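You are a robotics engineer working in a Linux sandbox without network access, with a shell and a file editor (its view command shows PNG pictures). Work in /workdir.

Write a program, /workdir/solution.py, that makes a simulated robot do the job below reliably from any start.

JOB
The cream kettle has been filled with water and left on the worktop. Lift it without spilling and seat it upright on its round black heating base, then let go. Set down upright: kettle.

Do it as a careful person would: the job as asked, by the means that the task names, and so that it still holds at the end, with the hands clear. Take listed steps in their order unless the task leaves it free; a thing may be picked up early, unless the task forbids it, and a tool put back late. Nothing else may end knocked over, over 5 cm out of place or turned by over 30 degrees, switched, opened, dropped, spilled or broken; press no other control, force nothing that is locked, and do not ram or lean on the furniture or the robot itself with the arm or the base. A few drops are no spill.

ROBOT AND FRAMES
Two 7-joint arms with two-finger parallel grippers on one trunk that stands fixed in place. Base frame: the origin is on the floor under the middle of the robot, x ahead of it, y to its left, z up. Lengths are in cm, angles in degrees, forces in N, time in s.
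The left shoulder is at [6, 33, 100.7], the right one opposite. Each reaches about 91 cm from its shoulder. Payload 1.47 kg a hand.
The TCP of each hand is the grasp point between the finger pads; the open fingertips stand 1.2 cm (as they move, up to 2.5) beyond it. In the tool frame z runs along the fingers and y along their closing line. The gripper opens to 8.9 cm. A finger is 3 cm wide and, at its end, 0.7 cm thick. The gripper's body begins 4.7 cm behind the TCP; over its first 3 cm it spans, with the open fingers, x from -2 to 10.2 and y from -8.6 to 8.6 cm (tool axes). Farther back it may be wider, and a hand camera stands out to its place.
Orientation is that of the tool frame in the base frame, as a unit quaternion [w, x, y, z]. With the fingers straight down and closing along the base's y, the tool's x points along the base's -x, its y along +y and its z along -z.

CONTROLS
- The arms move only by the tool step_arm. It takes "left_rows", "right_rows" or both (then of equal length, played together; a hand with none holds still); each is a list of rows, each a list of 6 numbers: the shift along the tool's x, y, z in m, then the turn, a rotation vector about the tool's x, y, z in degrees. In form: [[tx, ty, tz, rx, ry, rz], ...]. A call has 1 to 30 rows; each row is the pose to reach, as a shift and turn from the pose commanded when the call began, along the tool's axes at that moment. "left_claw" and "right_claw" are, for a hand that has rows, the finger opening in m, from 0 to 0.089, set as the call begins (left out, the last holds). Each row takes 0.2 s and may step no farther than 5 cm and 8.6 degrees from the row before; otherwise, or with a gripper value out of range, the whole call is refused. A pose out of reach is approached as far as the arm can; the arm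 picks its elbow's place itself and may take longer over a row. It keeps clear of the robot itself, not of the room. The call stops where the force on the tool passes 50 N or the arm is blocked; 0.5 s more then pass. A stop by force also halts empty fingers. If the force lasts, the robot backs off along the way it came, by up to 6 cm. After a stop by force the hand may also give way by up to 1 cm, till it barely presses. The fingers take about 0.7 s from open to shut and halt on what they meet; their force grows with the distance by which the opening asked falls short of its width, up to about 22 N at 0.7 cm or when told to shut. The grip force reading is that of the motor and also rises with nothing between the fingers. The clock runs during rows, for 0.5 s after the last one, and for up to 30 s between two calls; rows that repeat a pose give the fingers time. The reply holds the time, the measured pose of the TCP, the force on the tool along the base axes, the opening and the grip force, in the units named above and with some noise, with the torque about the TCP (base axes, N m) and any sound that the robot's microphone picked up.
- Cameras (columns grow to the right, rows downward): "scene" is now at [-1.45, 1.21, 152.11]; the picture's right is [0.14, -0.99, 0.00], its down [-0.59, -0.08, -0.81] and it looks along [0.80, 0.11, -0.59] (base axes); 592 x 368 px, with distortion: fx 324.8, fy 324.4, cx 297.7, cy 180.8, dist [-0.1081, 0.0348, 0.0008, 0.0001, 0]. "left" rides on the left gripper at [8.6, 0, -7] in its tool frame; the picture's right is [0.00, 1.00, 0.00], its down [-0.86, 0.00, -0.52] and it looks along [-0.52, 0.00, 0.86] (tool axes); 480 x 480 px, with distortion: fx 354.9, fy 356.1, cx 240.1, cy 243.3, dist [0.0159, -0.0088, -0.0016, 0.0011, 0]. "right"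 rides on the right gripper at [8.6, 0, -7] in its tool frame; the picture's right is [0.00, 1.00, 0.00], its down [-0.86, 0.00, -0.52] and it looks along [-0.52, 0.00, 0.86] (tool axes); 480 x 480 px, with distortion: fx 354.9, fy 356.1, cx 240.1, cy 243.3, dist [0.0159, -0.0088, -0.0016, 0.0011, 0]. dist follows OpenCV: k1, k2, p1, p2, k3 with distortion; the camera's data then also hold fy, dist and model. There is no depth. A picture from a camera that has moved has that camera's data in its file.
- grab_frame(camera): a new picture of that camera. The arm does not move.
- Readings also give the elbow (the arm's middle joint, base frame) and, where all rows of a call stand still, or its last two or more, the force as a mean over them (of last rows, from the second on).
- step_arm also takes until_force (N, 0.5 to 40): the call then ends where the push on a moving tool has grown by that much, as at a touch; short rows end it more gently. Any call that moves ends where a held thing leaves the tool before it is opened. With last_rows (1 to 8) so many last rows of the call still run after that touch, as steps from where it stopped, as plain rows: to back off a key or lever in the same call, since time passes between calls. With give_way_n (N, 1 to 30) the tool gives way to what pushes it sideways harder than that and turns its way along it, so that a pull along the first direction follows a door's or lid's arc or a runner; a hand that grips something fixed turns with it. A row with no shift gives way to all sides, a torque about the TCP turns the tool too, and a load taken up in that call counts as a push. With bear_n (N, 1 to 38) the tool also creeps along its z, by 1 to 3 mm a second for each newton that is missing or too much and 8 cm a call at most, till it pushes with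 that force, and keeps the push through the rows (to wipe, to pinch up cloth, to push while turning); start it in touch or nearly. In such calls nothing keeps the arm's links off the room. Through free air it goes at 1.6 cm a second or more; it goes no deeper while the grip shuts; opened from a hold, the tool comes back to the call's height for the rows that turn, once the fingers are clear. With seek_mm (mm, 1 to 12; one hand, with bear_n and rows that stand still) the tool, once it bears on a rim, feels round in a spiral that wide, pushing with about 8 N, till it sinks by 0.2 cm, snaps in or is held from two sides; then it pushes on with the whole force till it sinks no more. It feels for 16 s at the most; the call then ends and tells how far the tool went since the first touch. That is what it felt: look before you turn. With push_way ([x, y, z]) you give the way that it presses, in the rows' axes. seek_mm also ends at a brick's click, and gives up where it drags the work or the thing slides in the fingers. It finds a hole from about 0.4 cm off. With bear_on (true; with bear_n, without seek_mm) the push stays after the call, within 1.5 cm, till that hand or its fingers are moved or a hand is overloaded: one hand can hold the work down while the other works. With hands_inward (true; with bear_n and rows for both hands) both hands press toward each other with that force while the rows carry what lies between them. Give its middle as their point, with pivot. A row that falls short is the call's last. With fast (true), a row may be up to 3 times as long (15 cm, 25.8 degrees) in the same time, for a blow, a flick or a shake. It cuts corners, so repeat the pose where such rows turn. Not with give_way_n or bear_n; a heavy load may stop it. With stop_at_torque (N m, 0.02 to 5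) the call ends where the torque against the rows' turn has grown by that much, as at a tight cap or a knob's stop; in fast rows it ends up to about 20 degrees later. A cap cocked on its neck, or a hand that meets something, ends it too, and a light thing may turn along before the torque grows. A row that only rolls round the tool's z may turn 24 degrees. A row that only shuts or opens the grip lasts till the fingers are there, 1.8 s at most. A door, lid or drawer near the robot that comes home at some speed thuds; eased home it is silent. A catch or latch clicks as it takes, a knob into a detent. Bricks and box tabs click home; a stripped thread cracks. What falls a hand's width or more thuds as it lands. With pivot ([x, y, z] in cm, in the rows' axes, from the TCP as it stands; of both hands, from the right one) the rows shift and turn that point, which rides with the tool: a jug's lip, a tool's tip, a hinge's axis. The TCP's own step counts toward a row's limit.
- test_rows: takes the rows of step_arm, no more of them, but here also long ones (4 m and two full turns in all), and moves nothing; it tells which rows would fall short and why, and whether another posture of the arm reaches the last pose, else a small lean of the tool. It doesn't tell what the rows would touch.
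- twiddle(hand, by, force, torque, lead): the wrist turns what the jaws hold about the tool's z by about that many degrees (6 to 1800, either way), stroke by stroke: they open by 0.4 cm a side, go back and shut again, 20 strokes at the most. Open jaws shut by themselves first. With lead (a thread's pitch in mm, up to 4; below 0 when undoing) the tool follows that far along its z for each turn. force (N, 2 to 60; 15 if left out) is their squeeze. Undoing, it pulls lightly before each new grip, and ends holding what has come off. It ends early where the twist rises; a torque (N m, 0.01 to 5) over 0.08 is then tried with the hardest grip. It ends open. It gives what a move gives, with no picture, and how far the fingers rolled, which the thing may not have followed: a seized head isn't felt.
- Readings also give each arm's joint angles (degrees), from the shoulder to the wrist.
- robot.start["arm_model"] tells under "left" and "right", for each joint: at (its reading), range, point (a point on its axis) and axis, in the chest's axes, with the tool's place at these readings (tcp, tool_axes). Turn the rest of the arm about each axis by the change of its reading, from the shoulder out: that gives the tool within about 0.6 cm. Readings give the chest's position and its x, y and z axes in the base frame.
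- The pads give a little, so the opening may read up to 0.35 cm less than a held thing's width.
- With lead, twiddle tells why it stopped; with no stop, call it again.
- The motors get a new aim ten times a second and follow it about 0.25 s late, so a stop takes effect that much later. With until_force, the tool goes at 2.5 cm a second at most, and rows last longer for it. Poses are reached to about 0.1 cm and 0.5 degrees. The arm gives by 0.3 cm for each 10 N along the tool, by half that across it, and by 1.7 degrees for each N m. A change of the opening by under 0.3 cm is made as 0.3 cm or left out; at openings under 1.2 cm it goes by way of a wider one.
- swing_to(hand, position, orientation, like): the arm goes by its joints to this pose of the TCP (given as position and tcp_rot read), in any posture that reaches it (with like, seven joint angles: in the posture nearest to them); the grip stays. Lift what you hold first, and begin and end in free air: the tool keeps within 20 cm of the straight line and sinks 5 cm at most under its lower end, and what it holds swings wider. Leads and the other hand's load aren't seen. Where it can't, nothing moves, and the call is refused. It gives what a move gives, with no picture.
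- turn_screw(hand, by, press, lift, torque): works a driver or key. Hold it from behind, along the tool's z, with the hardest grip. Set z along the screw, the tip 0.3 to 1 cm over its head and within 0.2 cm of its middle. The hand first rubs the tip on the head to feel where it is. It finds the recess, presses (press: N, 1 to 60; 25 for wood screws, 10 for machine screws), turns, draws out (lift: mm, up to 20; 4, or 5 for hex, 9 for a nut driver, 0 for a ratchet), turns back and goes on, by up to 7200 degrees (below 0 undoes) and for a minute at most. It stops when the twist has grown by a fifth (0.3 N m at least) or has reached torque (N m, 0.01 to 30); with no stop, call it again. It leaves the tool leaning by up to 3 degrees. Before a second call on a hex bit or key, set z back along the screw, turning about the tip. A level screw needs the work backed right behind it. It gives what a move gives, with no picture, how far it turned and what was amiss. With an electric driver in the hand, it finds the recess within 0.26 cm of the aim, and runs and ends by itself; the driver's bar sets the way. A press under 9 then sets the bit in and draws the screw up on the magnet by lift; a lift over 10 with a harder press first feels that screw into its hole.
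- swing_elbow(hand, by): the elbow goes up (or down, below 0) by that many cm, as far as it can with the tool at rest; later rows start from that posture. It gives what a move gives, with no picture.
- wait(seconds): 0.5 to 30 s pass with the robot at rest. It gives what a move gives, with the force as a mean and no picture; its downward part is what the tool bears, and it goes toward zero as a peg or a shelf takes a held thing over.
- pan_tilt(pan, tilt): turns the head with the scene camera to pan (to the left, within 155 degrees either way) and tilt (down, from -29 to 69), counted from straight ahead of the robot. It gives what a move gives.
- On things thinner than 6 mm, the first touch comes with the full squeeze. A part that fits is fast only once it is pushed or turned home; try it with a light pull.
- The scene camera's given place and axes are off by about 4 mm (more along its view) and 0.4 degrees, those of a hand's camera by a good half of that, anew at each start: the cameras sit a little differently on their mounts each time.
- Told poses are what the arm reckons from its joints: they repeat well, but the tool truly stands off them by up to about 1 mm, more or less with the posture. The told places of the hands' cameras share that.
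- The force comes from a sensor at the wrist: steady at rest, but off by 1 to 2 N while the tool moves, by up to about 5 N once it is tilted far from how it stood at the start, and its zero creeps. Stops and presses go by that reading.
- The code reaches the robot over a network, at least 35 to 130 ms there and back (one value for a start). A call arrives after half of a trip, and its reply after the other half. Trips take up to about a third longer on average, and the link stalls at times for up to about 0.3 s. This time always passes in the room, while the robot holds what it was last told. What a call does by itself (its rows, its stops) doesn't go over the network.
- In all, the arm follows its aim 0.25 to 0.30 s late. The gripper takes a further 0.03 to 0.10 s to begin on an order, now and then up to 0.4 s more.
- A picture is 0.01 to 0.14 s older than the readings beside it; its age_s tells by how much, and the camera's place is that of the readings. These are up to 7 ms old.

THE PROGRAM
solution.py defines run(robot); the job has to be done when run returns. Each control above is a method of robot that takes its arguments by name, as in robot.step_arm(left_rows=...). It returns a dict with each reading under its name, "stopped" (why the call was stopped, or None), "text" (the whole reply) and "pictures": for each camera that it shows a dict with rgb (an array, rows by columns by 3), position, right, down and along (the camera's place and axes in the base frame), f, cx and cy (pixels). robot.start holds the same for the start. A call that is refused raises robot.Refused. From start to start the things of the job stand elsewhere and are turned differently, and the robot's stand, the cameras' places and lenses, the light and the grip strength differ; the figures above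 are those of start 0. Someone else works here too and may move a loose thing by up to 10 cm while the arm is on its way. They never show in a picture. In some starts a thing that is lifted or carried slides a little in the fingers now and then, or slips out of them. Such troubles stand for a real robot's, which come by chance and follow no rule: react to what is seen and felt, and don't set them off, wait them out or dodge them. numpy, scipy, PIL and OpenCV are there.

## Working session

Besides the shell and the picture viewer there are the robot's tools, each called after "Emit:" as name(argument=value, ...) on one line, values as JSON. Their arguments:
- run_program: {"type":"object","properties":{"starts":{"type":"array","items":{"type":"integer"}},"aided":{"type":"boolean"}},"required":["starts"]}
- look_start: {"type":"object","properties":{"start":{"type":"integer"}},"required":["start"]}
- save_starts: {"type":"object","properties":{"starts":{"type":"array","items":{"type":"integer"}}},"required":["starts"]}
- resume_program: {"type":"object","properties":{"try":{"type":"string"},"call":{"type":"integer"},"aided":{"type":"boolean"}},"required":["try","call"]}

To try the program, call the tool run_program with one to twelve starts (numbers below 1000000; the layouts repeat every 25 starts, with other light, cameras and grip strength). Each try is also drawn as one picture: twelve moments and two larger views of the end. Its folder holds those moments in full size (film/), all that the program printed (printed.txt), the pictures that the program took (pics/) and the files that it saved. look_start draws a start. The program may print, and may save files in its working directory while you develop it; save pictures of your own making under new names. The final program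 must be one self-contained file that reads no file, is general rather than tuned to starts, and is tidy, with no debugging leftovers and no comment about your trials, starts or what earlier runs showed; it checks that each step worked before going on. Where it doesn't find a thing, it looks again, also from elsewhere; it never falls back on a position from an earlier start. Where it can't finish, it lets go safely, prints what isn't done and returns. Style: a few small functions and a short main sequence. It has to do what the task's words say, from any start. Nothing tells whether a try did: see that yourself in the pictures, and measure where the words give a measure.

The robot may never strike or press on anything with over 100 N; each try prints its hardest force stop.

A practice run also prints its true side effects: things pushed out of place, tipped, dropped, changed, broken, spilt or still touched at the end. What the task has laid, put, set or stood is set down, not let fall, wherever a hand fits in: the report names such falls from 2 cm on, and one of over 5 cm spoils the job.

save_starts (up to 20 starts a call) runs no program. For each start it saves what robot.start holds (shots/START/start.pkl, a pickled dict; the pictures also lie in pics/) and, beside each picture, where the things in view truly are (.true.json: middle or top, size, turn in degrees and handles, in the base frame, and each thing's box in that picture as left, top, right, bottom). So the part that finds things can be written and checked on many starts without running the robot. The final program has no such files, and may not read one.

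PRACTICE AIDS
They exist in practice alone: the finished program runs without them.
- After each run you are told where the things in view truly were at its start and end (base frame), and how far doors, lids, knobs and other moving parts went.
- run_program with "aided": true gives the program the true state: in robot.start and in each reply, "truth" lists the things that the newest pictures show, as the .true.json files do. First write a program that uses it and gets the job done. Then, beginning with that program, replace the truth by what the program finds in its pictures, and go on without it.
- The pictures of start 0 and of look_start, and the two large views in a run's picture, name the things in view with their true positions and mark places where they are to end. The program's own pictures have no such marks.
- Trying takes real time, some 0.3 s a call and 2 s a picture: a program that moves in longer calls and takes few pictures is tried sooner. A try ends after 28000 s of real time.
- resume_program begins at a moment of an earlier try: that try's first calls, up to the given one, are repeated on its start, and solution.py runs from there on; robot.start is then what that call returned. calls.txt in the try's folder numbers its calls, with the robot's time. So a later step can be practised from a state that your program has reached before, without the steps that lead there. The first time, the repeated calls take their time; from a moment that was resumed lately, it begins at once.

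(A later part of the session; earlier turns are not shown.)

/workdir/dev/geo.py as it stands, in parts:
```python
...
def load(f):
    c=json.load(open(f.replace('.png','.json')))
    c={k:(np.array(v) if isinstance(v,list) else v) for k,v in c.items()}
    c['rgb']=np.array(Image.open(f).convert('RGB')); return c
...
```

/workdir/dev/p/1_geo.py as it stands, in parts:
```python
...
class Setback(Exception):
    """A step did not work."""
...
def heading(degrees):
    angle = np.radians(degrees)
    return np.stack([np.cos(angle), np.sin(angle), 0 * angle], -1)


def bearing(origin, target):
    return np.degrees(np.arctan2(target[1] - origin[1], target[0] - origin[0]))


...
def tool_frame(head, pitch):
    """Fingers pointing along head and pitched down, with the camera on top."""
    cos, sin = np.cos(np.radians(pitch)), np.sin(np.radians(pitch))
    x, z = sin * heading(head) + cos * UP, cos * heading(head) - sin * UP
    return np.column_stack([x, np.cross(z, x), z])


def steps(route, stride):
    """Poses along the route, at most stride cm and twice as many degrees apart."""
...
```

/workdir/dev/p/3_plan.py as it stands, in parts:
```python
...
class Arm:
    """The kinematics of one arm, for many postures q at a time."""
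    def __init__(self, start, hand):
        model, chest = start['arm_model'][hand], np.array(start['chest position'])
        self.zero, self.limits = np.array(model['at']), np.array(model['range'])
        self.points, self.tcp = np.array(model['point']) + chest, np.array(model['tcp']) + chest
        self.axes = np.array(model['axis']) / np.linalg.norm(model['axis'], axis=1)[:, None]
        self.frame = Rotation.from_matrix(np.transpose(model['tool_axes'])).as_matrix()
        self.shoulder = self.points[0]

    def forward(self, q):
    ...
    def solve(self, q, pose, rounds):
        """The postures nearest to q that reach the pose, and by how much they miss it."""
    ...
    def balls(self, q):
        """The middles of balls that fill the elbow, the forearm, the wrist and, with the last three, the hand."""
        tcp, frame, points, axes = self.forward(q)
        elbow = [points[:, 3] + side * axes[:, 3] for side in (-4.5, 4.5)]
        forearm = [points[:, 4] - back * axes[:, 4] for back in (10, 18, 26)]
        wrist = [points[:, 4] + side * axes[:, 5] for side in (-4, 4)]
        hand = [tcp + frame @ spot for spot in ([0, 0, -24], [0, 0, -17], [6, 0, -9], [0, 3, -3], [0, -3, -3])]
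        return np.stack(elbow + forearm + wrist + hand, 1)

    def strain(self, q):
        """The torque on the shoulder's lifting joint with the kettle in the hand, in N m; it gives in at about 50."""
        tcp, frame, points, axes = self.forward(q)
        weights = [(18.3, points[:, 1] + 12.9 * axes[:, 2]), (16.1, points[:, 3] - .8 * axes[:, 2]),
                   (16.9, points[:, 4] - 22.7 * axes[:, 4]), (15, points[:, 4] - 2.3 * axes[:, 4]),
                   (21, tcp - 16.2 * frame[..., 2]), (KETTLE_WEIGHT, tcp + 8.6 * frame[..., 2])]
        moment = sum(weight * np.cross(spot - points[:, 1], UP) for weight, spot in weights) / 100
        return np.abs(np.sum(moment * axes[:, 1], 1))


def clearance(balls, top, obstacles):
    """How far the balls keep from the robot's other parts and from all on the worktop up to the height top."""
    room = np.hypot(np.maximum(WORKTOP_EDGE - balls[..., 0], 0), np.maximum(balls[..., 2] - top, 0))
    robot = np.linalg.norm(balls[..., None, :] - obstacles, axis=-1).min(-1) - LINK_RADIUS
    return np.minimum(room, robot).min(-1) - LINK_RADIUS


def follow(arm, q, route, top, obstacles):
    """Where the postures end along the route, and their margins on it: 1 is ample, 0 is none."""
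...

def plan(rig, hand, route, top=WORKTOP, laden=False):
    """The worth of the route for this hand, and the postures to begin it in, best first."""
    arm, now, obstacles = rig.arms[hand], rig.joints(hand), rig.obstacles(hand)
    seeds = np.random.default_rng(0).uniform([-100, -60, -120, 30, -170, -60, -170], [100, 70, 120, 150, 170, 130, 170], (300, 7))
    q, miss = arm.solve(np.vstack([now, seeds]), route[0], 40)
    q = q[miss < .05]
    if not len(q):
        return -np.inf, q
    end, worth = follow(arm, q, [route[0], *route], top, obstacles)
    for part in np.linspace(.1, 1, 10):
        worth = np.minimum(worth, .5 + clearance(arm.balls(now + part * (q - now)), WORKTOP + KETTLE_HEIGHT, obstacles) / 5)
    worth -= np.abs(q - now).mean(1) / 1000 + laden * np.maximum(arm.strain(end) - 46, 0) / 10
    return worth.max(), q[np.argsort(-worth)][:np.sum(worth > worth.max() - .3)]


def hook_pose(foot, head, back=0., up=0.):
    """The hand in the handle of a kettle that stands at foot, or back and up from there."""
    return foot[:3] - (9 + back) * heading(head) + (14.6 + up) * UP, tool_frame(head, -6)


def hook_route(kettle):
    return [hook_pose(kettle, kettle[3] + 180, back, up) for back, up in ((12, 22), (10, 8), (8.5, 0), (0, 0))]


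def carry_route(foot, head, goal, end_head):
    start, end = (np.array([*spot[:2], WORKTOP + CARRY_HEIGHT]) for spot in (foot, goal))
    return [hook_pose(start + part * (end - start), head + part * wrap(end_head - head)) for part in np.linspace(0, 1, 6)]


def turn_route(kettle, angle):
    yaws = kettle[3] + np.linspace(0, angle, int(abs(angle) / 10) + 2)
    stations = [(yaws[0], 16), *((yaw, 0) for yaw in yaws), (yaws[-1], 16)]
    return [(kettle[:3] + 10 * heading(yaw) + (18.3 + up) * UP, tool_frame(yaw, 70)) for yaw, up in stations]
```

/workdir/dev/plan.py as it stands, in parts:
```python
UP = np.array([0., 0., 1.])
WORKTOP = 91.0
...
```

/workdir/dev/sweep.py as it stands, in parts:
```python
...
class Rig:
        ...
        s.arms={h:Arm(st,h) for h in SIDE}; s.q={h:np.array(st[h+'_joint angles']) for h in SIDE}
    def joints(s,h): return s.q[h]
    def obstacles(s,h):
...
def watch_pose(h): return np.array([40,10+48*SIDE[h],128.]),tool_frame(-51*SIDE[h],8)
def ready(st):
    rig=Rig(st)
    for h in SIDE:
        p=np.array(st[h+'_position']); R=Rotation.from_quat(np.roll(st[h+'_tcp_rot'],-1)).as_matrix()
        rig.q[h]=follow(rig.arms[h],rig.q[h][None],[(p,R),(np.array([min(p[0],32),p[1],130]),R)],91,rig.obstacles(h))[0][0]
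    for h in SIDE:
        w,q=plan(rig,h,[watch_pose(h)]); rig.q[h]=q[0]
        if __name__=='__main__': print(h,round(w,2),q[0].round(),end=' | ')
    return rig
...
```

```bash
cd /workdir; cat > dev/sweep3.py <<'E'
import sys; sys.path.insert(0,'/workdir/dev')
from sweep import *
rig=ready(st)
def parts(rig,hand,route):
    arm,now,obstacles=rig.arms[hand],rig.joints(hand),rig.obstacles(hand)
    seeds=np.random.default_rng(0).uniform([-100,-60,-120,30,-170,-60,-170],[100,70,120,150,170,130,170],(200,7))
    q,miss=arm.solve(np.vstack([now,seeds]),route[0],40); q=q0=q[miss<.05]
    if not len(q): return
    M=np.full((7,len(q)),9.); far=np.array([[999,0,0.]])
    for pose in steps([route[0],*route],3):
        moved,miss=arm.solve(q,pose,4); B=arm.balls(moved)[:,:-3]
        M[:5]=np.minimum(M[:5],[np.minimum(moved-arm.limits[:,0],arm.limits[:,1]-moved).min(1)/20,clearance(B,91,far)/5,clearance(B,0,obstacles)/5 if 0 else (np.linalg.norm(B[...,None,:]-obstacles,axis=-1).min((1,2))-11)/5,2-np.abs(moved-q).max(1)/20,2-miss/.1]); q=moved
    for part in np.linspace(.1,1,10):
        B=arm.balls(now+part*(q0-now))
        M[5:]=np.minimum(M[5:],[.5+clearance(B,114,far)/5,.5+(np.linalg.norm(B[...,None,:]-obstacles,axis=-1).min((1,2))-11)/5])
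    i=M[[0,1,3,4]].min(0).argmax(); j=M.min(0).argmax()
    return q0[i].round(),M[:,i].round(1),round(arm.strain(q)[i],1),'best',M[:,j].round(1)
print(rig.q)
for h,b,k,heads in (('left',(98.2,4.6),(60,20),range(-80,41,20)),('right',(98.2,-5.4),(60,20),range(0,101,20))):
    for head in heads:
        kettle=np.array([*k,91,head+180,0,0.]); end=bearing(rig.arms[h].shoulder,b)-15*SIDE[h]
        print(h,head,*parts(rig,h,hook_route(kettle)+carry_route(kettle,head,b,end)))
E
python3 dev/sweep3.py
```

```text
{'left': array([ 31.26638781, -16.86673767, -89.51727415,  96.39096564,
        62.87861619, 106.26456144, -98.66730641]), 'right': array([-19.79437261, -37.96341717, -22.06143119, 130.00861747,
        68.79365719,  87.03426849, -93.65197326])}
left -80 [-90.  65. 102.  89.  29.  75. -80.] [ 1.6  0.8  7.6  1.3  2.  -0.6  5.5] 48.6 best [0.3 0.8 7.6 1.3 2.  0.5 6.5]
left -60 [-117.   72.  120.  126.   28.   42.  -78.] [ 1.5  1.4  7.6  1.3  2.  -0.6  5.5] 48.4 best [0.3 1.2 7.6 1.3 2.  0.9 6.6]
left -40 [-136.   74.  143.  150.   48.   14.  -82.] [ 0.7  1.5  6.3  1.3  2.  -0.6  5.5] 48.5 best [0.3 1.5 6.2 1.3 2.  0.6 6.5]
left -20 [-45. -82.  22. 159. 112.  57. -80.] [ 0.   0.1 -0.7  1.3  2.   2.5  0.9] 48.5 best [0.  1.2 1.1 1.3 1.7 1.4 2.8]
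left 0 [-16. -67.  42. 141. 136. -10. -99.] [  0.    1.2  -1.    1.3 -19.1   2.7   2.1] 47.6 best [  0.    1.2  -1.    1.3 -19.1   2.7   2.1]
left 20 [ 133.   73. -124.  111.  175.  -34. -123.] [  0.    1.2  -1.4   1.3 -20.7   2.1  -0.1] 47.6 best [  0.    1.2  -1.4   1.3 -20.7   2.1  -0.1]
left 40 [ 101.   72. -112.   68.  175.  -66. -116.] [  0.    0.9  -1.4   1.3 -23.5   2.1  -0. ] 47.5 best [  0.    0.9  -1.4   1.3 -23.5   2.1  -0. ]
right 0 [-47. -75.  70.  98.  -2.  31.  68.] [  0.    1.1  -1.4  -0.1 -29.    2.7  -1.2] 50.2 best [  0.    1.1  -1.4  -0.1 -29.    2.7  -1.2]
right 20 [ 30.  17.  57. 103.  61. -75. -65.] [0.1 0.4 1.  0.1 1.5 1.2 1.5] 49.3 best [0.1 0.4 1.  0.1 1.5 1.2 1.5]
right 40 [-44.  30. 120. 130.  39. -57. -59.] [ 0.6  0.4  1.8  1.3  2.  -0.6  2.4] 48.6 best [0.7 0.4 2.1 0.8 1.  0.5 2.7]
right 60 [-52.  61. 123. 131.  35. -29. -83.] [ 1.2  1.   4.6  1.5  2.  -0.6  3.5] 47.6 best [0.9 1.4 2.1 1.5 2.  2.  4.2]
right 80 [  39.   -0.  -26.  107.  103.   70. -110.] [1.3 1.3 3.  1.5 2.  1.4 4. ] 49.6 best [1.3 1.3 3.  1.5 2.  1.4 4. ]
right 100 [ 21.  33. -23.  66. 107. 101. -96.] [1.4 1.3 4.  1.5 2.  1.  4. ] 49.7 best [1.8 1.3 4.9 1.5 2.  1.  3.9]
```

```bash
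cd /workdir; cat > dev/e7.py <<'E'
def run(robot):
    H='left'; arm=Arm(robot.start,H); r=robot.start; rng=np.random.default_rng(0)
    def pose(r,h): return np.array(r[h+'_position']),Rotation.from_quat(np.roll(r[h+'_tcp_rot'],-1)).as_matrix()
    r=robot.swing_to(hand='right',position=[30,-50,132],orientation=[0,0,1,0])
    for i in range(30):
        now=np.array(r[H+'_joint angles'])
        target=(np.array([rng.uniform(35,45),rng.uniform(30,60),130.]),tool_frame(rng.uniform(-80,-20),-6))
        seeds=rng.uniform([-140,-70,-140,30,-170,-60,-170],[140,80,140,150,170,130,170],(40,7))
        q,miss=arm.solve(seeds,target,60); q=q[(miss<.05)&(np.minimum(q-arm.limits[:,0],arm.limits[:,1]-q).min(1)>15)]
        el=arm.forward(q)[2][:,3]; q=q[(el[:,1]>22)&(el[:,2]>100)]
        if not len(q): continue
        q=q[0]; P=arm.forward(now+np.linspace(0,1,41)[:,None]*(q-now))[0]; L=np.linspace(P[0],P[-1],41)
        dev=np.linalg.norm(P[:,None]-L,axis=2).min(1).max(); sink=min(P[0,2],P[-1,2])-P[:,2].min(); t=r['time']
        try:
            r=robot.swing_to(hand=H,position=target[0].tolist(),orientation=np.roll(Rotation.from_matrix(target[1]).as_quat(),1).tolist(),like=q.tolist())
            got=np.array(r[H+'_joint angles']); P=arm.forward(now+np.linspace(0,1,41)[:,None]*(got-now))[0]
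            print(f'dev {dev:.0f} sink {sink:.0f} maxdq {np.abs(q-now).max():.0f} from',now.round(),'asked',q.round(),'got',got.round(),f"dt {r['time']-t:.1f} gotdev {np.linalg.norm(P[:,None]-L,axis=2).min(1).max():.0f} gotsink {min(P[0,2],P[-1,2])-P[:,2].min():.0f} gotdq {np.abs(got-now).max():.0f}",r['stopped'])
        except robot.Refused as e: print(f'dev {dev:.0f} sink {sink:.0f} REFUSED',now.round(),q.round(),e)
    print(r['text'])
E
cat dev/p/1_geo.py dev/p/3_plan.py dev/e7.py > solution.py
```

```text
(no output)
```

Emit:
run_program(starts=[7], aided=true)

```text
start 7: the program ran to its end; ended at 121 s after 31 calls; force stops 0; side effects: none; picture: runs/010_start7/film.png
truly, at the start (base frame, cm): kettle middle [65.0, -13.9, 100.8], turned -101.0 degrees; kettle base middle [93.2, -21.5, 92.1], turned 0.0 degrees; kettle switch middle [55.1, -14.4, 93.2], turned to -0.0 degrees (shut 0.0, open 14.0); kettle lid middle [65.6, -11.1, 110.9], turned to -0.0 degrees (shut 0.0, open 82.0)
truly, at the end (base frame, cm): kettle middle [65.0, -13.9, 100.8], turned -101.0 degrees; kettle base middle [93.2, -21.5, 92.1], turned 0.0 degrees
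truly, parts that move: kettle switch turns from 0 (shut) to 14 (open) degrees: -0 at the start, -0 to -0 on the way, -0 at the end; kettle lid turns from 0 (shut) to 82 (open) degrees: -0 at the start, -0 to -0 on the way, -0 at the end
    8.  125.   91.  122. -103.] got [ -58.  -21.    5.  126.   91.  120. -103.] dt 6.9 gotdev 41 gotsink 17 gotdq 214 None
dev 7 sink 6 maxdq 105 from [ -58.  -21.    5.  126.   91.  120. -103.] asked [ 42. -86. -51. 142. -14.  18. -39.] got [ -29.  -38.  -21.  135.   87.   69. -102.] dt 1.9 gotdev 2 gotsink 0 gotdq 52 None
dev 22 sink 16 maxdq 110 from [ -29.  -38.  -21.  135.   87.   69. -102.] asked [  38.   54. -131.  133.  138.  148.  -82.] got [  40.   53. -131.  133.  136.  147.  -83.] dt 3.7 gotdev 21 gotsink 16 gotdq 110 None
dev 29 sink 29 maxdq 140 from [  40.   53. -131.  133.  136.  147.  -83.] asked [ 31. -87. -24. 162.  20.  11. -43.] got [-14. -42. -26. 143. -95. -64.  73.] dt 6.6 gotdev 54 gotsink 46 gotdq 230 None
dev 28 sink 18 maxdq 188 from [-14. -42. -26. 143. -95. -64.  73.] asked [ -70.  -22.    5.  125.   93.  110. -103.] got [ -69.  -22.    5.  126.   93.  110. -103.] dt 6.1 gotdev 28 gotsink 18 gotdq 188 None
dev 14 sink 0 maxdq 108 from [ -69.  -22.    5.  126.   93.  110. -103.] asked [ 39. -68. -64. 113.  33.  70. -77.] got [  16.  -22.  -75.  108.   71.  106. -100.] dt 2.6 gotdev 5 gotsink 0 gotdq 85 None
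dev 4 sink 0 maxdq 81 from [  16.  -22.  -75.  108.   71.  106. -100.] asked [  4. -75. -15. 155.  70.  24. -81.] got [-17. -41. -29. 142. -94. -60.  71.] dt 4.5 gotdev 27 gotsink 18 gotdq 171 None
dev 12 sink 0 maxdq 96 from [-17. -41. -29. 142. -94. -60.  71.] asked [ 35. -91. -47. 150. -24.  17. -26.] got [-11. -24. -46. 128. -95. -72.  67.] dt 1.2 gotdev 1 gotsink 0 gotdq 17 None
dev 37 sink 20 maxdq 196 from [-11. -24. -46. 128. -95. -72.  67.] asked [ -80.  -16.   12.  120.   91.  125. -103.] got [ -75.  -16.    8.  121.   90.  123. -103.] dt 5.7 gotdev 37 gotsink 20 gotdq 195 None
time: 120.6
left_position: [39.84, 45.77, 130.02]
left_tcp_rot: [0.348, 0.591, -0.311, 0.658]
left_contact_force: [-1.4, -0.1, -0.2]
left_ft_torque: [-0.04, 0.05, 0.15]
left_finger_gap: 8.9
left_finger_force: 0.1
left_joint angles: [-74.8, -16.1, 8.5, 120.6, 90.2, 123.3, -103.4]
left_elbow: [5.9, 29.72, 130.3]
right_position: [29.99, -49.99, 132.01]
right_tcp_rot: [-0.001, 0.001, 1.0, -0.001]
right_contact_force: [-0.1, -0.5, -0.3]
right_ft_torque: [0.09, -0.01, -0.01]
right_finger_gap: 8.9
right_finger_force: 0.1
right_joint angles: [-59.2, -13.8, 16.4, 67.3, 4.6, 125.9, 139.5]
right_elbow: [6.21, -30.41, 130.4]
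chest position: [0.0, -0.02, 100.69]
chest axes: [[1.0, 0.0, 0.0], [0.0, 1.0, 0.0], [0.0, 0.0, 1.0]]
head pan, tilt: [-2.4, 39.1]
```

```bash
cd /workdir; sed -e 's/  */ /g' runs/010_start7/printed.txt | head -32
```

```text
dev 11 sink 0 maxdq 82 from [ 43. -16. 4. 104. 1. 91. -133.] asked [ 77. -97. -51. 121. -0. 60. -51.] got [ 9. -15. -51. 114. 78. 116. -102.] dt 2.4 gotdev 4 gotsink 1 gotdq 77 None
dev 29 sink 0 maxdq 258 from [ 9. -15. -51. 114. 78. 116. -102.] asked [ 86. -91. -29. 86. 139. -67. 156.] got [ -10. -23. -50. 118. 78. 94. -102.] dt 1.4 gotdev 1 gotsink 0 gotdq 23 None
dev 5 sink 3 maxdq 80 from [ -10. -23. -50. 118. 78. 94. -102.] asked [ 31. -75. -26. 153. 50. 13. -74.] got [-12. -30. -29. 136. -90. -67. 67.] dt 4.4 gotdev 24 gotsink 16 gotdq 169 None
dev 23 sink 5 maxdq 177 from [-12. -30. -29. 136. -90. -67. 67.] asked [ 7. -54. -16. 145. 87. 43. -99.] got [-28. -50. 0. 145. 98. 68. -98.] dt 5.1 gotdev 26 gotsink 9 gotdq 189 None
dev 2 sink 0 maxdq 37 from [-28. -50. 0. 145. 98. 68. -98.] asked [ -1. -40. -37. 131. 79. 55. -102.] got [ -1. -40. -38. 131. 79. 55. -102.] dt 1.8 gotdev 2 gotsink 0 gotdq 38 None
dev 22 sink 18 maxdq 102 from [ -1. -40. -38. 131. 79. 55. -102.] asked [ 25. 61. -128. 132. 149. 141. -76.] got [ -20. -30. -33. 127. 84. 71. -104.] dt 1.3 gotdev 0 gotsink 0 gotdq 19 None
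dev 38 sink 32 maxdq 231 from [ -20. -30. -33. 127. 84. 71. -104.] asked [-113. 60. 115. 107. -147. -45. 101.] got [-127. 34. 104. 113. -112. -65. 75.] dt 7.7 gotdev 28 gotsink 20 gotdq 196 None
dev 87 sink 77 maxdq 224 from [-127. 34. 104. 113. -112. -65. 75.] asked [ 7. 86. -120. 128. -127. 152. -14.] got [ -20. -26. -34. 125. 80. 96. -102.] dt 8.2 gotdev 38 gotsink 27 gotdq 192 None
dev 0 sink 0 maxdq 15 from [ -20. -26. -34. 125. 80. 96. -102.] asked [ -4. -24. -48. 119. 75. 106. -101.] got [ -4. -25. -48. 120. 75. 105. -101.] dt 1.1 gotdev 0 gotsink 0 gotdq 16 None
dev 2 sink 0 maxdq 45 from [ -4. -25. -48. 120. 75. 105. -101.] asked [-17. 21. -63. 91. 104. 148. -99.] got [ -18. 20. -61. 90. 103. 147. -100.] dt 2.0 gotdev 2 gotsink 0 gotdq 45 None
dev 5 sink 0 maxdq 84 from [ -18. 20. -61. 90. 103. 147. -100.] asked [ 40. -63. -62. 118. 39. 63. -82.] got [ 15. -27. -64. 114. 71. 94. -100.] dt 1.9 gotdev 3 gotsink 0 gotdq 54 None
dev 4 sink 4 maxdq 63 from [ 15. -27. -64. 114. 71. 94. -100.] asked [ 25. -81. -48. 140. 21. 31. -65.] got [ -35. -38. -28. 134. 81. 80. -100.] dt 1.9 gotdev 1 gotsink 0 gotdq 50 None
dev 1 sink 0 maxdq 25 from [ -35. -38. -28. 134. 81. 80. -100.] asked [-17. -60. -11. 149. 87. 54. -94.] got [-40. -58. -2. 149. 95. 72. -93.] dt 1.5 gotdev 1 gotsink 0 gotdq 26 None
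dev 3 sink 1 maxdq 58 from [-40. -58. -2. 149. 95. 72. -93.] asked [ -80. -29. 17. 131. 96. 130. -101.] got [ -82. -30. 19. 131. 97. 131. -101.] dt 2.1 gotdev 3 gotsink 1 gotdq 59 None
dev 4 sink 0 maxdq 102 from [ -82. -30. 19. 131. 97. 131. -101.] asked [ 20. -49. -48. 129. 64. 65. -95.] got [ 13. -43. -46. 129. 69. 71. -97.] dt 2.7 gotdev 3 gotsink 0 gotdq 95 None
dev 30 sink 26 maxdq 145 from [ 13. -43. -46. 129. 69. 71. -97.] asked [-117. 60. 100. 86. 36. 91. -79.] got [-114. 33. 70. 83. 64. 111. -93.] dt 4.1 gotdev 17 gotsink 12 gotdq 126 None
dev 18 sink 12 maxdq 88 from [-114. 33. 70. 83. 64. 111. -93.] asked [-28. -54. -19. 145. 81. 86. -93.] got [-26. -54. -19. 145. 81. 85. -93.] dt 3.7 gotdev 18 gotsink 12 gotdq 89 None
dev 34 sink 19 maxdq 211 from [-26. -54. -19. 145. 81. 85. -93.] asked [-130. 47. 98. 97. -130. -76. 90.] got [-130. 44. 96. 97. -127. -78. 88.] dt 6.9 gotdev 33 gotsink 18 gotdq 208 None
dev 40 sink 17 maxdq 236 from [-130. 44. 96. 97. -127. -78. 88.] asked [-155. -81. 59. 135. -135. 159. -16.] got [ -21. -32. -25. 131. 81. 98. -101.] dt 6.7 gotdev 38 gotsink 25 gotdq 208 None
dev 25 sink 13 maxdq 214 from [ -21. -32. -25. 131. 81. 98. -101.] asked [ 36. -57. -59. 120. -133. -45. 92.] got [ -8. -20. -45. 126. -96. -82. 68.] dt 6.2 gotdev 34 gotsink 16 gotdq 180 None
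dev 7 sink 0 maxdq 81 from [ -8. -20. -45. 126. -96. -82. 68.] asked [ 73. -62. -65. 103. -150. -53. 104.] got [ 54. -12. -90. 110. -97. -93. 70.] dt 2.1 gotdev 1 gotsink 0 gotdq 62 None
dev 41 sink 17 maxdq 215 from [ 54. -12. -90. 110. -97. -93. 70.] asked [ -62. -21. 8. 125. 91. 122. -103.] got [ -58. -21. 5. 126. 91. 120. -103.] dt 6.9 gotdev 41 gotsink 17 gotdq 214 None
dev 7 sink 6 maxdq 105 from [ -58. -21. 5. 126. 91. 120. -103.] asked [ 42. -86. -51. 142. -14. 18. -39.] got [ -29. -38. -21. 135. 87. 69. -102.] dt 1.9 gotdev 2 gotsink 0 gotdq 52 None
dev 22 sink 16 maxdq 110 from [ -29. -38. -21. 135. 87. 69. -102.] asked [ 38. 54. -131. 133. 138. 148. -82.] got [ 40. 53. -131. 133. 136. 147. -83.] dt 3.7 gotdev 21 gotsink 16 gotdq 110 None
dev 29 sink 29 maxdq 140 from [ 40. 53. -131. 133. 136. 147. -83.] asked [ 31. -87. -24. 162. 20. 11. -43.] got [-14. -42. -26. 143. -95. -64. 73.] dt 6.6 gotdev 54 gotsink 46 gotdq 230 None
dev 28 sink 18 maxdq 188 from [-14. -42. -26. 143. -95. -64. 73.] asked [ -70. -22. 5. 125. 93. 110. -103.] got [ -69. -22. 5. 126. 93. 110. -103.] dt 6.1 gotdev 28 gotsink 18 gotdq 188 None
dev 14 sink 0 maxdq 108 from [ -69. -22. 5. 126. 93. 110. -103.] asked [ 39. -68. -64. 113. 33. 70. -77.] got [ 16. -22. -75. 108. 71. 106. -100.] dt 2.6 gotdev 5 gotsink 0 gotdq 85 None
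dev 4 sink 0 maxdq 81 from [ 16. -22. -75. 108. 71. 106. -100.] asked [ 4. -75. -15. 155. 70. 24. -81.] got [-17. -41. -29. 142. -94. -60. 71.] dt 4.5 gotdev 27 gotsink 18 gotdq 171 None
dev 12 sink 0 maxdq 96 from [-17. -41. -29. 142. -94. -60. 71.] asked [ 35. -91. -47. 150. -24. 17. -26.] got [-11. -24. -46. 128. -95. -72. 67.] dt 1.2 gotdev 1 gotsink 0 gotdq 17 None
dev 37 sink 20 maxdq 196 from [-11. -24. -46. 128. -95. -72. 67.] asked [ -80. -16. 12. 120. 91. 125. -103.] got [ -75. -16. 8. 121. 90. 123. -103.] dt 5.7 gotdev 37 gotsink 20 gotdq 195 None
time: 120.6
left_position: [39.84, 45.77, 130.02]
```

```bash
cd /workdir; cat > dev/sweep2.py <<'E'
import sys; sys.path.insert(0,'/workdir/dev')
from sweep import *
rig=ready(st)
def plan2(rig,hand,route):
    arm,now,obstacles=rig.arms[hand],rig.joints(hand),rig.obstacles(hand)
    seeds=np.random.default_rng(0).uniform([-140,-45,-140,30,-170,-60,-170],[140,45,140,150,170,130,170],(200,7))
    q,miss=arm.solve(np.vstack([now,seeds]),route[0],40); q=q[(miss<.05)&(np.abs(q[:,1])<48)]
    if not len(q): return 99,-9
    end,worth=follow(arm,q,[route[0],*route],WORKTOP,obstacles)
    sw=np.min([clearance(arm.balls(now+part*(q-now)),WORKTOP+KETTLE_HEIGHT,obstacles) for part in np.linspace(.1,1,10)],0)
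    s=arm.strain(end); s[worth<.6]=99; i=(s+(sw<0)*.5).argmin()
    return s[i],sw[i]
bases=[(98.2,4.6),(98.2,-.4),(98.2,-5.4),(88,-15)]
for b in bases[int(sys.argv[1])::2]:
  for k in [(56,22),(62,35),(60,8),(65,-11)]:
    out=[]
    for head in range(-100,121,20):
        kettle=np.array([*k,91,head+180,0,0.]); best=(99,'-',0)
        for h in SIDE:
            for sl in (-15,0,15):
                end=bearing(rig.arms[h].shoulder,b)+sl
                s,w=plan2(rig,h,hook_route(kettle)+carry_route(kettle,head,b,end))
                if s<best[0]: best=(s,h[0],sl,'!' if w<0 else '')
        out.append(f'{head}:{best[1]}{best[0]:.1f}/{best[2]}{best[3]}' if best[0]<99 else f'{head}:-')
    print(b,k,' '.join(out),flush=True)
E
export OMP_NUM_THREADS=1; time (python3 dev/sweep2.py 0 > /tmp/a0 & python3 dev/sweep2.py 1 > /tmp/a1; wait); cat /tmp/a0 /tmp/a1
```

```text
(98.2, 4.6) (56, 22) -100:- -80:- -60:- -40:- -20:- 0:- 20:- 40:- 60:- 80:- 100:- 120:-
(98.2, 4.6) (62, 35) -100:- -80:- -60:- -40:- -20:- 0:- 20:- 40:- 60:- 80:- 100:- 120:-
(98.2, 4.6) (60, 8) -100:- -80:- -60:- -40:- -20:- 0:- 20:- 40:- 60:- 80:- 100:- 120:-
(98.2, 4.6) (65, -11) -100:- -80:- -60:- -40:- -20:- 0:- 20:- 40:- 60:- 80:- 100:- 120:-
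(98.2, -5.4) (56, 22) -100:- -80:- -60:- -40:- -20:- 0:- 20:r49.7/-15! 40:- 60:r48.7/15 80:r47.6/15 100:r47.6/15 120:-
(98.2, -5.4) (62, 35) -100:- -80:- -60:- -40:- -20:- 0:- 20:r47.9/-15! 40:r48.0/15! 60:r49.1/15 80:r47.6/15 100:- 120:-
(98.2, -5.4) (60, 8) -100:- -80:- -60:- -40:- -20:r48.2/-15! 0:r49.4/-15! 20:r48.2/-15! 40:- 60:r47.8/15 80:r47.6/15 100:r47.6/15 120:-
(98.2, -5.4) (65, -11) -100:- -80:- -60:- -40:r47.8/-15! -20:r49.0/-15! 0:r49.9/-15! 20:- 40:r49.2/15 60:r48.5/15 80:r48.0/15 100:- 120:-
(98.2, -0.4) (56, 22) -100:- -80:- -60:- -40:- -20:- 0:- 20:r51.4/-15! 40:- 60:r50.7/15 80:r50.0/15 100:r50.0/15 120:-
(98.2, -0.4) (62, 35) -100:- -80:- -60:- -40:- -20:- 0:- 20:r50.1/-15! 40:r50.5/15! 60:r51.0/15 80:r50.0/15 100:- 120:-
(98.2, -0.4) (60, 8) -100:- -80:- -60:- -40:- -20:r50.3/-15! 0:r51.5/-15! 20:r50.4/-15! 40:- 60:r50.1/15 80:r50.0/15 100:r50.0/15 120:-
(98.2, -0.4) (65, -11) -100:- -80:- -60:- -40:r50.1/-15! -20:r50.8/-15! 0:r51.5/-15! 20:- 40:r51.0/15 60:r50.0/15 80:r50.2/15 100:- 120:-
(88, -15) (56, 22) -100:- -80:- -60:- -40:- -20:- 0:- 20:r37.8/-15! 40:- 60:r32.1/15 80:r30.4/15 100:r30.9/15 120:-
(88, -15) (62, 35) -100:- -80:- -60:- -40:- -20:- 0:- 20:r31.9/-15! 40:r35.5/0! 60:r35.5/15 80:r30.5/15 100:- 120:-
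(88, -15) (60, 8) -100:- -80:- -60:- -40:- -20:r30.6/-15! 0:r38.4/-15! 20:r32.4/-15! 40:r41.1/-15! 60:r31.6/15 80:r30.9/15 100:r30.7/15 120:-
(88, -15) (65, -11) -100:- -80:- -60:- -40:r31.6/-15! -20:r36.5/-15! 0:r39.4/-15! 20:- 40:r36.2/15 60:r30.3/15 80:r31.8/15 100:- 120:-
real	1m10.103s
user	2m13.252s
sys	0m0.251s
```

```bash
cd /workdir; python3 - <<'E'
import sys; sys.path.insert(0,'/workdir/dev')
from sweep import *
for h in SIDE:
    a=Arm(st,h); print(h,a.axes[2]@(a.points[2]-a.points[1]),a.axes[4]@(a.points[4]-a.points[3]),a.axes[0],a.axes[6]@a.frame[:,2])
s=open('dev/p/3_plan.py').read()
s=s.replace("""        self.shoulder = self.points[0]
""","""        self.shoulder, self.mirror = self.points[0], self.axes[0, 2]
""")
s=s.replace("points[:, 4] - back * axes[:, 4] for back","points[:, 4] - back * self.mirror * axes[:, 4] for back")
s=s.replace("""        weights = [(18.3, points[:, 1] + 12.9 * axes[:, 2]), (16.1, points[:, 3] - .8 * axes[:, 2]),
                   (16.9, points[:, 4] - 22.7 * axes[:, 4]), (15, points[:, 4] - 2.3 * axes[:, 4]),
""","""        upper_arm, forearm = self.mirror * axes[:, 2], self.mirror * axes[:, 4]
        weights = [(18.3, points[:, 1] + 12.9 * upper_arm), (16.1, points[:, 3] - .8 * upper_arm),
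                   (16.9, points[:, 4] - 22.7 * forearm), (15, points[:, 4] - 2.3 * forearm),
""")
open('dev/p/3_plan.py','w').write(s)
E
export OMP_NUM_THREADS=1; python3 dev/sweep.py | head -4; time (python3 dev/sweep2.py 0 > /tmp/a0 & python3 dev/sweep2.py 1 > /tmp/a1; wait); cat /tmp/a0 /tmp/a1
```

```text
left -29.298713200943652 -34.2485858633539 [ 0.  0. -1.] -0.9999999999999999
right 29.297757239646835 34.25166569060865 [0. 0. 1.] 0.9999999999999757
left 0.94 [ -52.    2.  -20.   95.   77.  121. -104.] | right 0.95 [-51. -34.  -3. 129.  79. 103. -98.] | 
left 0.96 [ 31. -22. -86.  97.  59. 102. -97.] | right 0.95 [-51. -34.  -3. 129.  78. 103. -98.] | 
left 0.95 [ -52.    2.  -20.   95.   77.  121. -104.] | right 0.95 [-51. -34.  -3. 129.  79. 103. -98.] | 
left 0.95 [ -75.    2.    3.   95.   76.  121. -103.] | right 0.95 [-51. -34.  -3. 129.  78. 103. -98.] | 
(98.2, 4.6) (56, 22) -100:- -80:l48.1/-15 -60:l48.0/-15 -40:- -20:- 0:- 20:l48.1/15! 40:l49.6/15! 60:l48.5/15! 80:- 100:- 120:-
(98.2, 4.6) (62, 35) -100:- -80:- -60:l48.3/-15 -40:l48.0/-15 -20:- 0:- 20:- 40:l48.0/15! 60:l49.1/15! 80:l48.4/15! 100:- 120:-
(98.2, 4.6) (60, 8) -100:l48.5/-15 -80:l47.9/-15 -60:l48.1/-15 -40:- -20:- 0:l50.0/15! 20:l49.7/15! 40:l48.2/15! 60:- 80:- 100:- 120:-
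(98.2, 4.6) (65, -11) -100:- -80:l48.0/-15 -60:l47.9/-15 -40:l48.3/-15! -20:l48.0/15! 0:l48.5/15! 20:l48.8/15! 40:- 60:- 80:- 100:- 120:-
(98.2, -5.4) (56, 22) -100:- -80:- -60:- -40:- -20:- 0:- 20:r49.7/-15! 40:- 60:r48.7/15 80:r47.6/15 100:r47.6/15 120:-
(98.2, -5.4) (62, 35) -100:- -80:- -60:- -40:- -20:- 0:- 20:r47.9/-15! 40:r48.0/15! 60:r49.1/15 80:r47.6/15 100:- 120:-
(98.2, -5.4) (60, 8) -100:- -80:- -60:- -40:- -20:r48.2/-15! 0:r49.4/-15! 20:r48.2/-15! 40:- 60:r47.8/15 80:r47.6/15 100:r47.6/15 120:-
(98.2, -5.4) (65, -11) -100:- -80:- -60:- -40:r47.8/-15! -20:r49.0/-15! 0:r49.9/-15! 20:- 40:r49.2/15 60:r48.5/15 80:r48.0/15 100:- 120:-
(98.2, -0.4) (56, 22) -100:- -80:l50.5/-15 -60:l50.4/-15 -40:- -20:- 0:- 20:l50.5/15! 40:l51.7/15! 60:r50.7/15 80:r50.0/15 100:r50.0/15 120:-
(98.2, -0.4) (62, 35) -100:- -80:- -60:l50.7/-15 -40:l50.5/-15 -20:- 0:- 20:r50.1/-15! 40:l50.5/15! 60:l50.4/15! 80:r50.0/15 100:- 120:-
(98.2, -0.4) (60, 8) -100:l50.8/-15 -80:l50.4/-15 -60:l50.6/-15 -40:- -20:r50.3/-15! 0:r51.5/-15! 20:r50.4/-15! 40:l50.5/15! 60:r50.1/15 80:r50.0/15 100:r50.0/15 120:-
(98.2, -0.4) (65, -11) -100:- -80:l50.5/-15 -60:l50.4/-15 -40:r50.1/-15! -20:l50.4/15! 0:l50.7/15! 20:l50.9/15! 40:r51.0/15 60:r50.0/15 80:r50.2/15 100:- 120:-
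(88, -15) (56, 22) -100:- -80:l46.1/-15 -60:l45.8/-15 -40:- -20:- 0:- 20:r37.8/-15! 40:l47.9/15! 60:r32.1/15 80:r30.4/15 100:r30.9/15 120:-
(88, -15) (62, 35) -100:- -80:- -60:l46.4/-15 -40:l45.8/-15 -20:- 0:- 20:r31.9/-15! 40:r35.5/0! 60:r35.5/15 80:r30.5/15 100:- 120:-
(88, -15) (60, 8) -100:l46.8/-15 -80:l46.0/-15 -60:l46.3/-15 -40:- -20:r30.6/-15! 0:r38.4/-15! 20:r32.4/-15! 40:r41.1/-15! 60:r31.6/15 80:r30.9/15 100:r30.7/15 120:-
(88, -15) (65, -11) -100:- -80:l46.1/-15 -60:l46.0/-15 -40:r31.6/-15! -20:r36.5/-15! 0:r39.4/-15! 20:l46.7/15! 40:r36.2/15 60:r30.3/15 80:r31.8/15 100:- 120:-
real	1m3.974s
user	2m5.335s
sys	0m0.196s
```

```bash
cd /workdir; python3 - <<'E'
s=open('dev/p/3_plan.py').read()
a=s.index('def plan(rig'); b=s.index('def hook_pose')
s=s[:a]+'''def plan(rig, hand, route, top=WORKTOP, laden=False):
    """The worth of the route for this hand, on the scale of its margins, and the best posture to begin it in."""
    arm, now, obstacles = rig.arms[hand], rig.read(hand, 'joint angles'), rig.obstacles(hand)
    seeds = rig.chance.uniform([-140, -45, -140, 30, -170, 0, -170], [140, 45, 140, 150, 170, 130, 170], (200, 7))
    q, miss = arm.solve(np.vstack([now, seeds]), route[0], 30)
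    q = q[(miss < .05) & (np.abs(q[:, 1]) < 48)]
    swing = now + np.linspace(.1, 1, 10)[:, None, None] * (q - now)
    q = q[np.all([clearance(arm.balls(posture), WORKTOP + KETTLE_HEIGHT, obstacles) > 0 for posture in swing], 0)] if len(q) else q
    if not len(q):
        return -np.inf, now
    end, worth = follow(arm, q, [route[0], *route], top, obstacles)
    worth -= np.abs(q - now).mean(1) / 1000 + laden * np.maximum(arm.strain(end) - 48, 0) / 10
    return worth.max(), q[worth.argmax()]


'''+s[b:]
s+='''def plan_carry(rig, kettle, base):
    """The worth of the best way to take the kettle as it stands to the base, its hand, and its slant at the base."""
    options = []
    for hand, side in SIDE.items():
        for slant in (-12 * side, -20 * side):
            carry = carry_route(kettle, kettle[3] + 180, base, bearing(rig.arms[hand].shoulder, base) + slant)
            options.append((*plan(rig, hand, hook_route(kettle) + carry, laden=True), hand, slant))
    return max(options, key=lambda option: option[0])


def plan_turn(rig, kettle, base):
    """The hand, route and posture that turn the handle to where it can be hooked, or half the way there."""
    angles = np.arange(-180, 180, 15)
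    worth = np.array([plan_carry(rig, kettle + [0, 0, 0, angle, 0, 0], base)[0] for angle in angles])
    worth = np.maximum(worth, -1)
    angle = angles[np.argmax(2 * worth + np.roll(worth, 1) + np.roll(worth, -1) - np.abs(angles) / 300)]
    for part in (1, .5):
        route = turn_route(kettle, part * angle)
        worth, posture, hand = max(((*plan(rig, hand, route, WORKTOP + 20), hand) for hand in SIDE), key=lambda option: option[0])
        if worth > .5:
            return hand, part * angle, posture
    raise Setback('no arm can turn the handle')


'''
open('dev/p/3_plan.py','w').write(s)
s=open('dev/sweep.py').read()
s=s.replace("    def joints(s,h): return s.q[h]","    chance=np.random.default_rng(0)\n    def read(s,h,n): return s.q[h]").replace("rig.q[h]=q[0]","rig.q[h]=q").replace("q[0].round()","q.round()")
open('dev/sweep.py','w').write(s)
E
cat > dev/sweep4.py <<'E'
import sys; sys.path.insert(0,'/workdir/dev')
from sweep import *
rng=np.random.default_rng(int(sys.argv[1]))
bases=[(98.2,4.6),(98.2,-.4),(98.2,-5.4),(88,-15),(81,-8),(93,-21),(98,12)]
for i in range(int(sys.argv[2])):
    rig=ready(pickle.load(open(f'/workdir/shots/{rng.integers(20)}/start.pkl','rb'))); t=time.time()
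    b=bases[rng.integers(len(bases))]; k=np.array([rng.uniform(54,72),rng.uniform(-15,40),91,rng.uniform(-180,180),0,0]); out=f'{b} {k[[0,1,3]].round()}'
    for n in range(4):
        w,q,h,sl=plan_carry(rig,k,b)
        if w>.4: out+=f' carry {h} {sl} {w:.2f} {q.round()}'; break
        try: h,a,q=plan_turn(rig,k,b)
        except Setback: out+=' FAIL'; break
        k[3]+=a; route=turn_route(k-[0,0,0,a,0,0],a); e,m=follow(rig.arms[h],q[None],route,111,rig.obstacles(h)); rig.q[h]=e[0]
        w,rig.q[h]=plan(rig,h,[watch_pose(h)]); out+=f' turn {h} {a} m{m[0]:.1f} back {w:.1f}'
    print(out,f'{time.time()-t:.0f}s',flush=True)
E
export OMP_NUM_THREADS=1; time (python3 dev/sweep4.py 0 25 > /tmp/a0 & python3 dev/sweep4.py 1 25 > /tmp/a1; wait); cat /tmp/a0 /tmp/a1 | sed 's/  */ /g'
```

```text
(81, -8) [ 59. -13. -174.] FAIL 7s
(93, -21) [70. 18. 83.] FAIL 7s
(88, -15) [ 71. 30. -179.] FAIL 5s
(98, 12) [ 55. 25. -117.] turn left -67.5 m0.8 back 0.9 FAIL 12s
(98, 12) [ 64. 1. -28.] FAIL 5s
(98.2, 4.6) [56. 22. 53.] turn left 30.0 m1.0 back 0.9 turn left 15.0 m0.8 back 0.9 carry left -12 0.86 [ -7. 24. -47. 85. 104. 137. -101.] 11s
(81, -8) [ 61. 40. 173.] FAIL 6s
(81, -8) [ 66. 23. -40.] FAIL 5s
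(98.2, 4.6) [ 67. 14. -68.] FAIL 5s
(88, -15) [ 70. 36. -51.] FAIL 5s
(81, -8) [ 60. 18. -58.] FAIL 5s
(98.2, -5.4) [70. -3. 44.] FAIL 5s
(98.2, 4.6) [ 69. 28. -94.] FAIL 5s
(98, 12) [ 55. 3. -126.] FAIL 4s
(88, -15) [ 68. -2. -161.] carry right 12 0.43 [ 16. -25. 23. 145. 32. -40. -17.] 0s
(98.2, -5.4) [ 58. -10. 29.] FAIL 4s
(98.2, -5.4) [ 66. -4. 159.] FAIL 5s
(98.2, -5.4) [ 56. 20. 154.] FAIL 5s
(88, -15) [ 71. 12. -27.] FAIL 4s
(81, -8) [ 72. 37. -14.] FAIL 4s
(93, -21) [ 63. 14. 103.] FAIL 5s
(98.2, -5.4) [ 67. 24. 156.] FAIL 4s
(98.2, 4.6) [ 67. 36. 168.] FAIL 4s
(98.2, 4.6) [ 70. 39. 165.] carry left -12 0.72 [ -2. -42. -19. 139. 102. 33. -115.] 0s
(98.2, -0.4) [ 72. 34. 116.] carry left -12 0.67 [-17. 38. -48. 68. 121. 125. -92.] 0s
(88, -15) [ 71. -7. 162.] FAIL 5s
(98.2, -5.4) [ 62. 31. -33.] FAIL 5s
(88, -15) [54. 26. 14.] turn left 90 m1.0 back 1.0 carry left -20 0.97 [ -2. 24. -63. 91. 106. 143. -102.] 6s
(98.2, -5.4) [ 68. 2. -17.] FAIL 5s
(98.2, 4.6) [ 61. -4. -86.] FAIL 6s
(93, -21) [ 59. 12. 173.] FAIL 6s
(98, 12) [ 67. 15. -80.] FAIL 5s
(98.2, -0.4) [ 71. 13. -138.] FAIL 6s
(81, -8) [ 68. 19. 150.] carry left -20 0.86 [ -9. -43. 1. 142. 111. 41. -111.] 0s
(98.2, 4.6) [ 64. 10. -158.] FAIL 5s
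(81, -8) [ 69. 18. -86.] carry right 20 0.96 [ 4. 45. 0. 45. 96. 89. -90.] 0s
(93, -21) [63. 13. 91.] FAIL 5s
(98.2, -0.4) [ 69. 23. 103.] carry left -12 0.66 [-11. 38. -43. 66. 119. 127. -92.] 0s
(98.2, -0.4) [ 68. -4. -151.] FAIL 5s
(93, -21) [ 70. 33. -10.] FAIL 5s
(98.2, -0.4) [54. 21. 79.] turn left 30 m1.0 back 0.9 carry left -12 0.69 [ 17. -7. -60. 111. 83. 113. -106.] 5s
(93, -21) [59. -3. 50.] FAIL 5s
(93, -21) [71. -7. -6.] FAIL 5s
(98, 12) [ 62. 17. -171.] FAIL 5s
(81, -8) [ 71. 30. 139.] carry left -20 0.98 [ -48. -13. 6. 120. 99. 86. -108.] 0s
(81, -8) [ 58. 27. -104.] carry right 20 0.97 [ -12. -4. 37. 109. 111. 56. -114.] 0s
(93, -21) [ 55. 30. -121.] turn left 30 m1.0 back 1.0 carry right 20 0.97 [ 47. 10. -26. 96. 106. 72. -108.] 5s
(98.2, -5.4) [ 60. 23. -116.] carry right 12 0.84 [ 56. -15. -21. 118. 119. 33. -127.] 0s
(98.2, -5.4) [ 54. -1. -28.] FAIL 4s
(98.2, 4.6) [65. 6. 81.] FAIL 5s
real	2m7.639s
user	3m50.522s
sys	0m0.563s
```

```bash
cd /workdir; python3 - <<'E'
s=open('dev/p/3_plan.py').read()
a=s.index('def turn_route'); b=s.index('def plan_carry')
s=s[:a]+'''def turn_route(kettle, angle, shoulder):
    """Down onto the handle's top bar, round the kettle's axis and up again, the fingers slanting away from the shoulder."""
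    away = heading(bearing(shoulder, kettle))
    along, grips = .5 * away - .866 * UP, []
    for outward in heading(kettle[3] + np.linspace(0, angle, int(abs(angle) / 10) + 2)):
        across = np.cross(along, outward) / np.linalg.norm(np.cross(along, outward))
        grips.append((kettle[:3] + 9.8 * outward + 18.4 * UP, np.column_stack([np.cross(across, along), across, along])))
    ways = (-8 * along + 11 * UP - 10 * away, -8 * along)
    return [(grips[0][0] + way, grips[0][1]) for way in ways] + grips + [(grips[-1][0] + way, grips[-1][1]) for way in ways[::-1]]


'''+s[b:]
s=s.replace('''        route = turn_route(kettle, part * angle)
        worth, posture, hand = max(((*plan(rig, hand, route, WORKTOP + 20), hand) for hand in SIDE), key=lambda option: option[0])
''','''        worth, posture, hand = max(((*plan(rig, hand, turn_route(kettle, part * angle, rig.arms[hand].shoulder), WORKTOP + 20), hand) for hand in SIDE), key=lambda option: option[0])
''')
open('dev/p/3_plan.py','w').write(s)
E
cat > dev/sweep5.py <<'E'
import sys; sys.path.insert(0,'/workdir/dev')
from sweep import *
rig=ready(st)
def parts(rig,hand,route):
    arm,now,obstacles=rig.arms[hand],rig.q[hand],rig.obstacles(hand)
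    seeds=np.random.default_rng(0).uniform([-140,-45,-140,30,-170,0,-170],[140,45,140,150,170,130,170],(100,7))
    q,miss=arm.solve(np.vstack([now,seeds]),route[0],40); q=q0=q[(miss<.05)&(np.abs(q[:,1])<48)]
    if not len(q): return 'X'
    M=np.full((6,len(q)),9.); far=np.array([[999,0,0.]])
    for pose in steps([route[0],*route],3):
        moved,miss=arm.solve(q,pose,4); B=arm.balls(moved)[:,:-3]
        M[:5]=np.minimum(M[:5],[np.minimum(moved-arm.limits[:,0],arm.limits[:,1]-moved).min(1)/20,clearance(B,111,far)/5,(np.linalg.norm(B[...,None,:]-obstacles,axis=-1).min((1,2))-11)/5,2-np.abs(moved-q).max(1)/20,2-miss/.1]); q=moved
    for part in np.linspace(.1,1,10):
        M[5]=np.minimum(M[5],.5+clearance(arm.balls(now+part*(q0-now)),114,obstacles)/5)
    j=M.min(0).argmax()
    return '.' if M[:,j].min()>.5 else 'LCOJMS'[M[:,j].argmin()]
for k in [(56,22),(62,35),(60,8),(66,8),(72,8),(65,-11),(66,18),(72,30)]:
    print(k,*[h+' '+''.join(parts(rig,h,turn_route(np.array([*k,91,y,0,0.]),20,rig.arms[h].shoulder)) for y in range(-180,180,15)) for h in SIDE])
E
OMP_NUM_THREADS=1 python3 dev/sweep5.py
```

```text
(56, 22) left L.....................LL right ..LL......MMXXXXXXXM....
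(62, 35) left ........................ right XMMMMMXXXXXXXXXXXXXXXXXX
(60, 8) left ......................L. right ..L.....................
(66, 8) left ........................ right ..........MMXXXXXMM.....
(72, 8) left .......MMMMMMM.......... right .......MMXXXXXXXXXXXM...
(65, -11) left ....MMMXXXXXXM.......... right ........................
(66, 18) left ........................ right .LO....MMMXXXXXXXXXXXM..
(72, 30) left ........................ right XXXXXXXXXXXXXXXXXXXXXXXX
```

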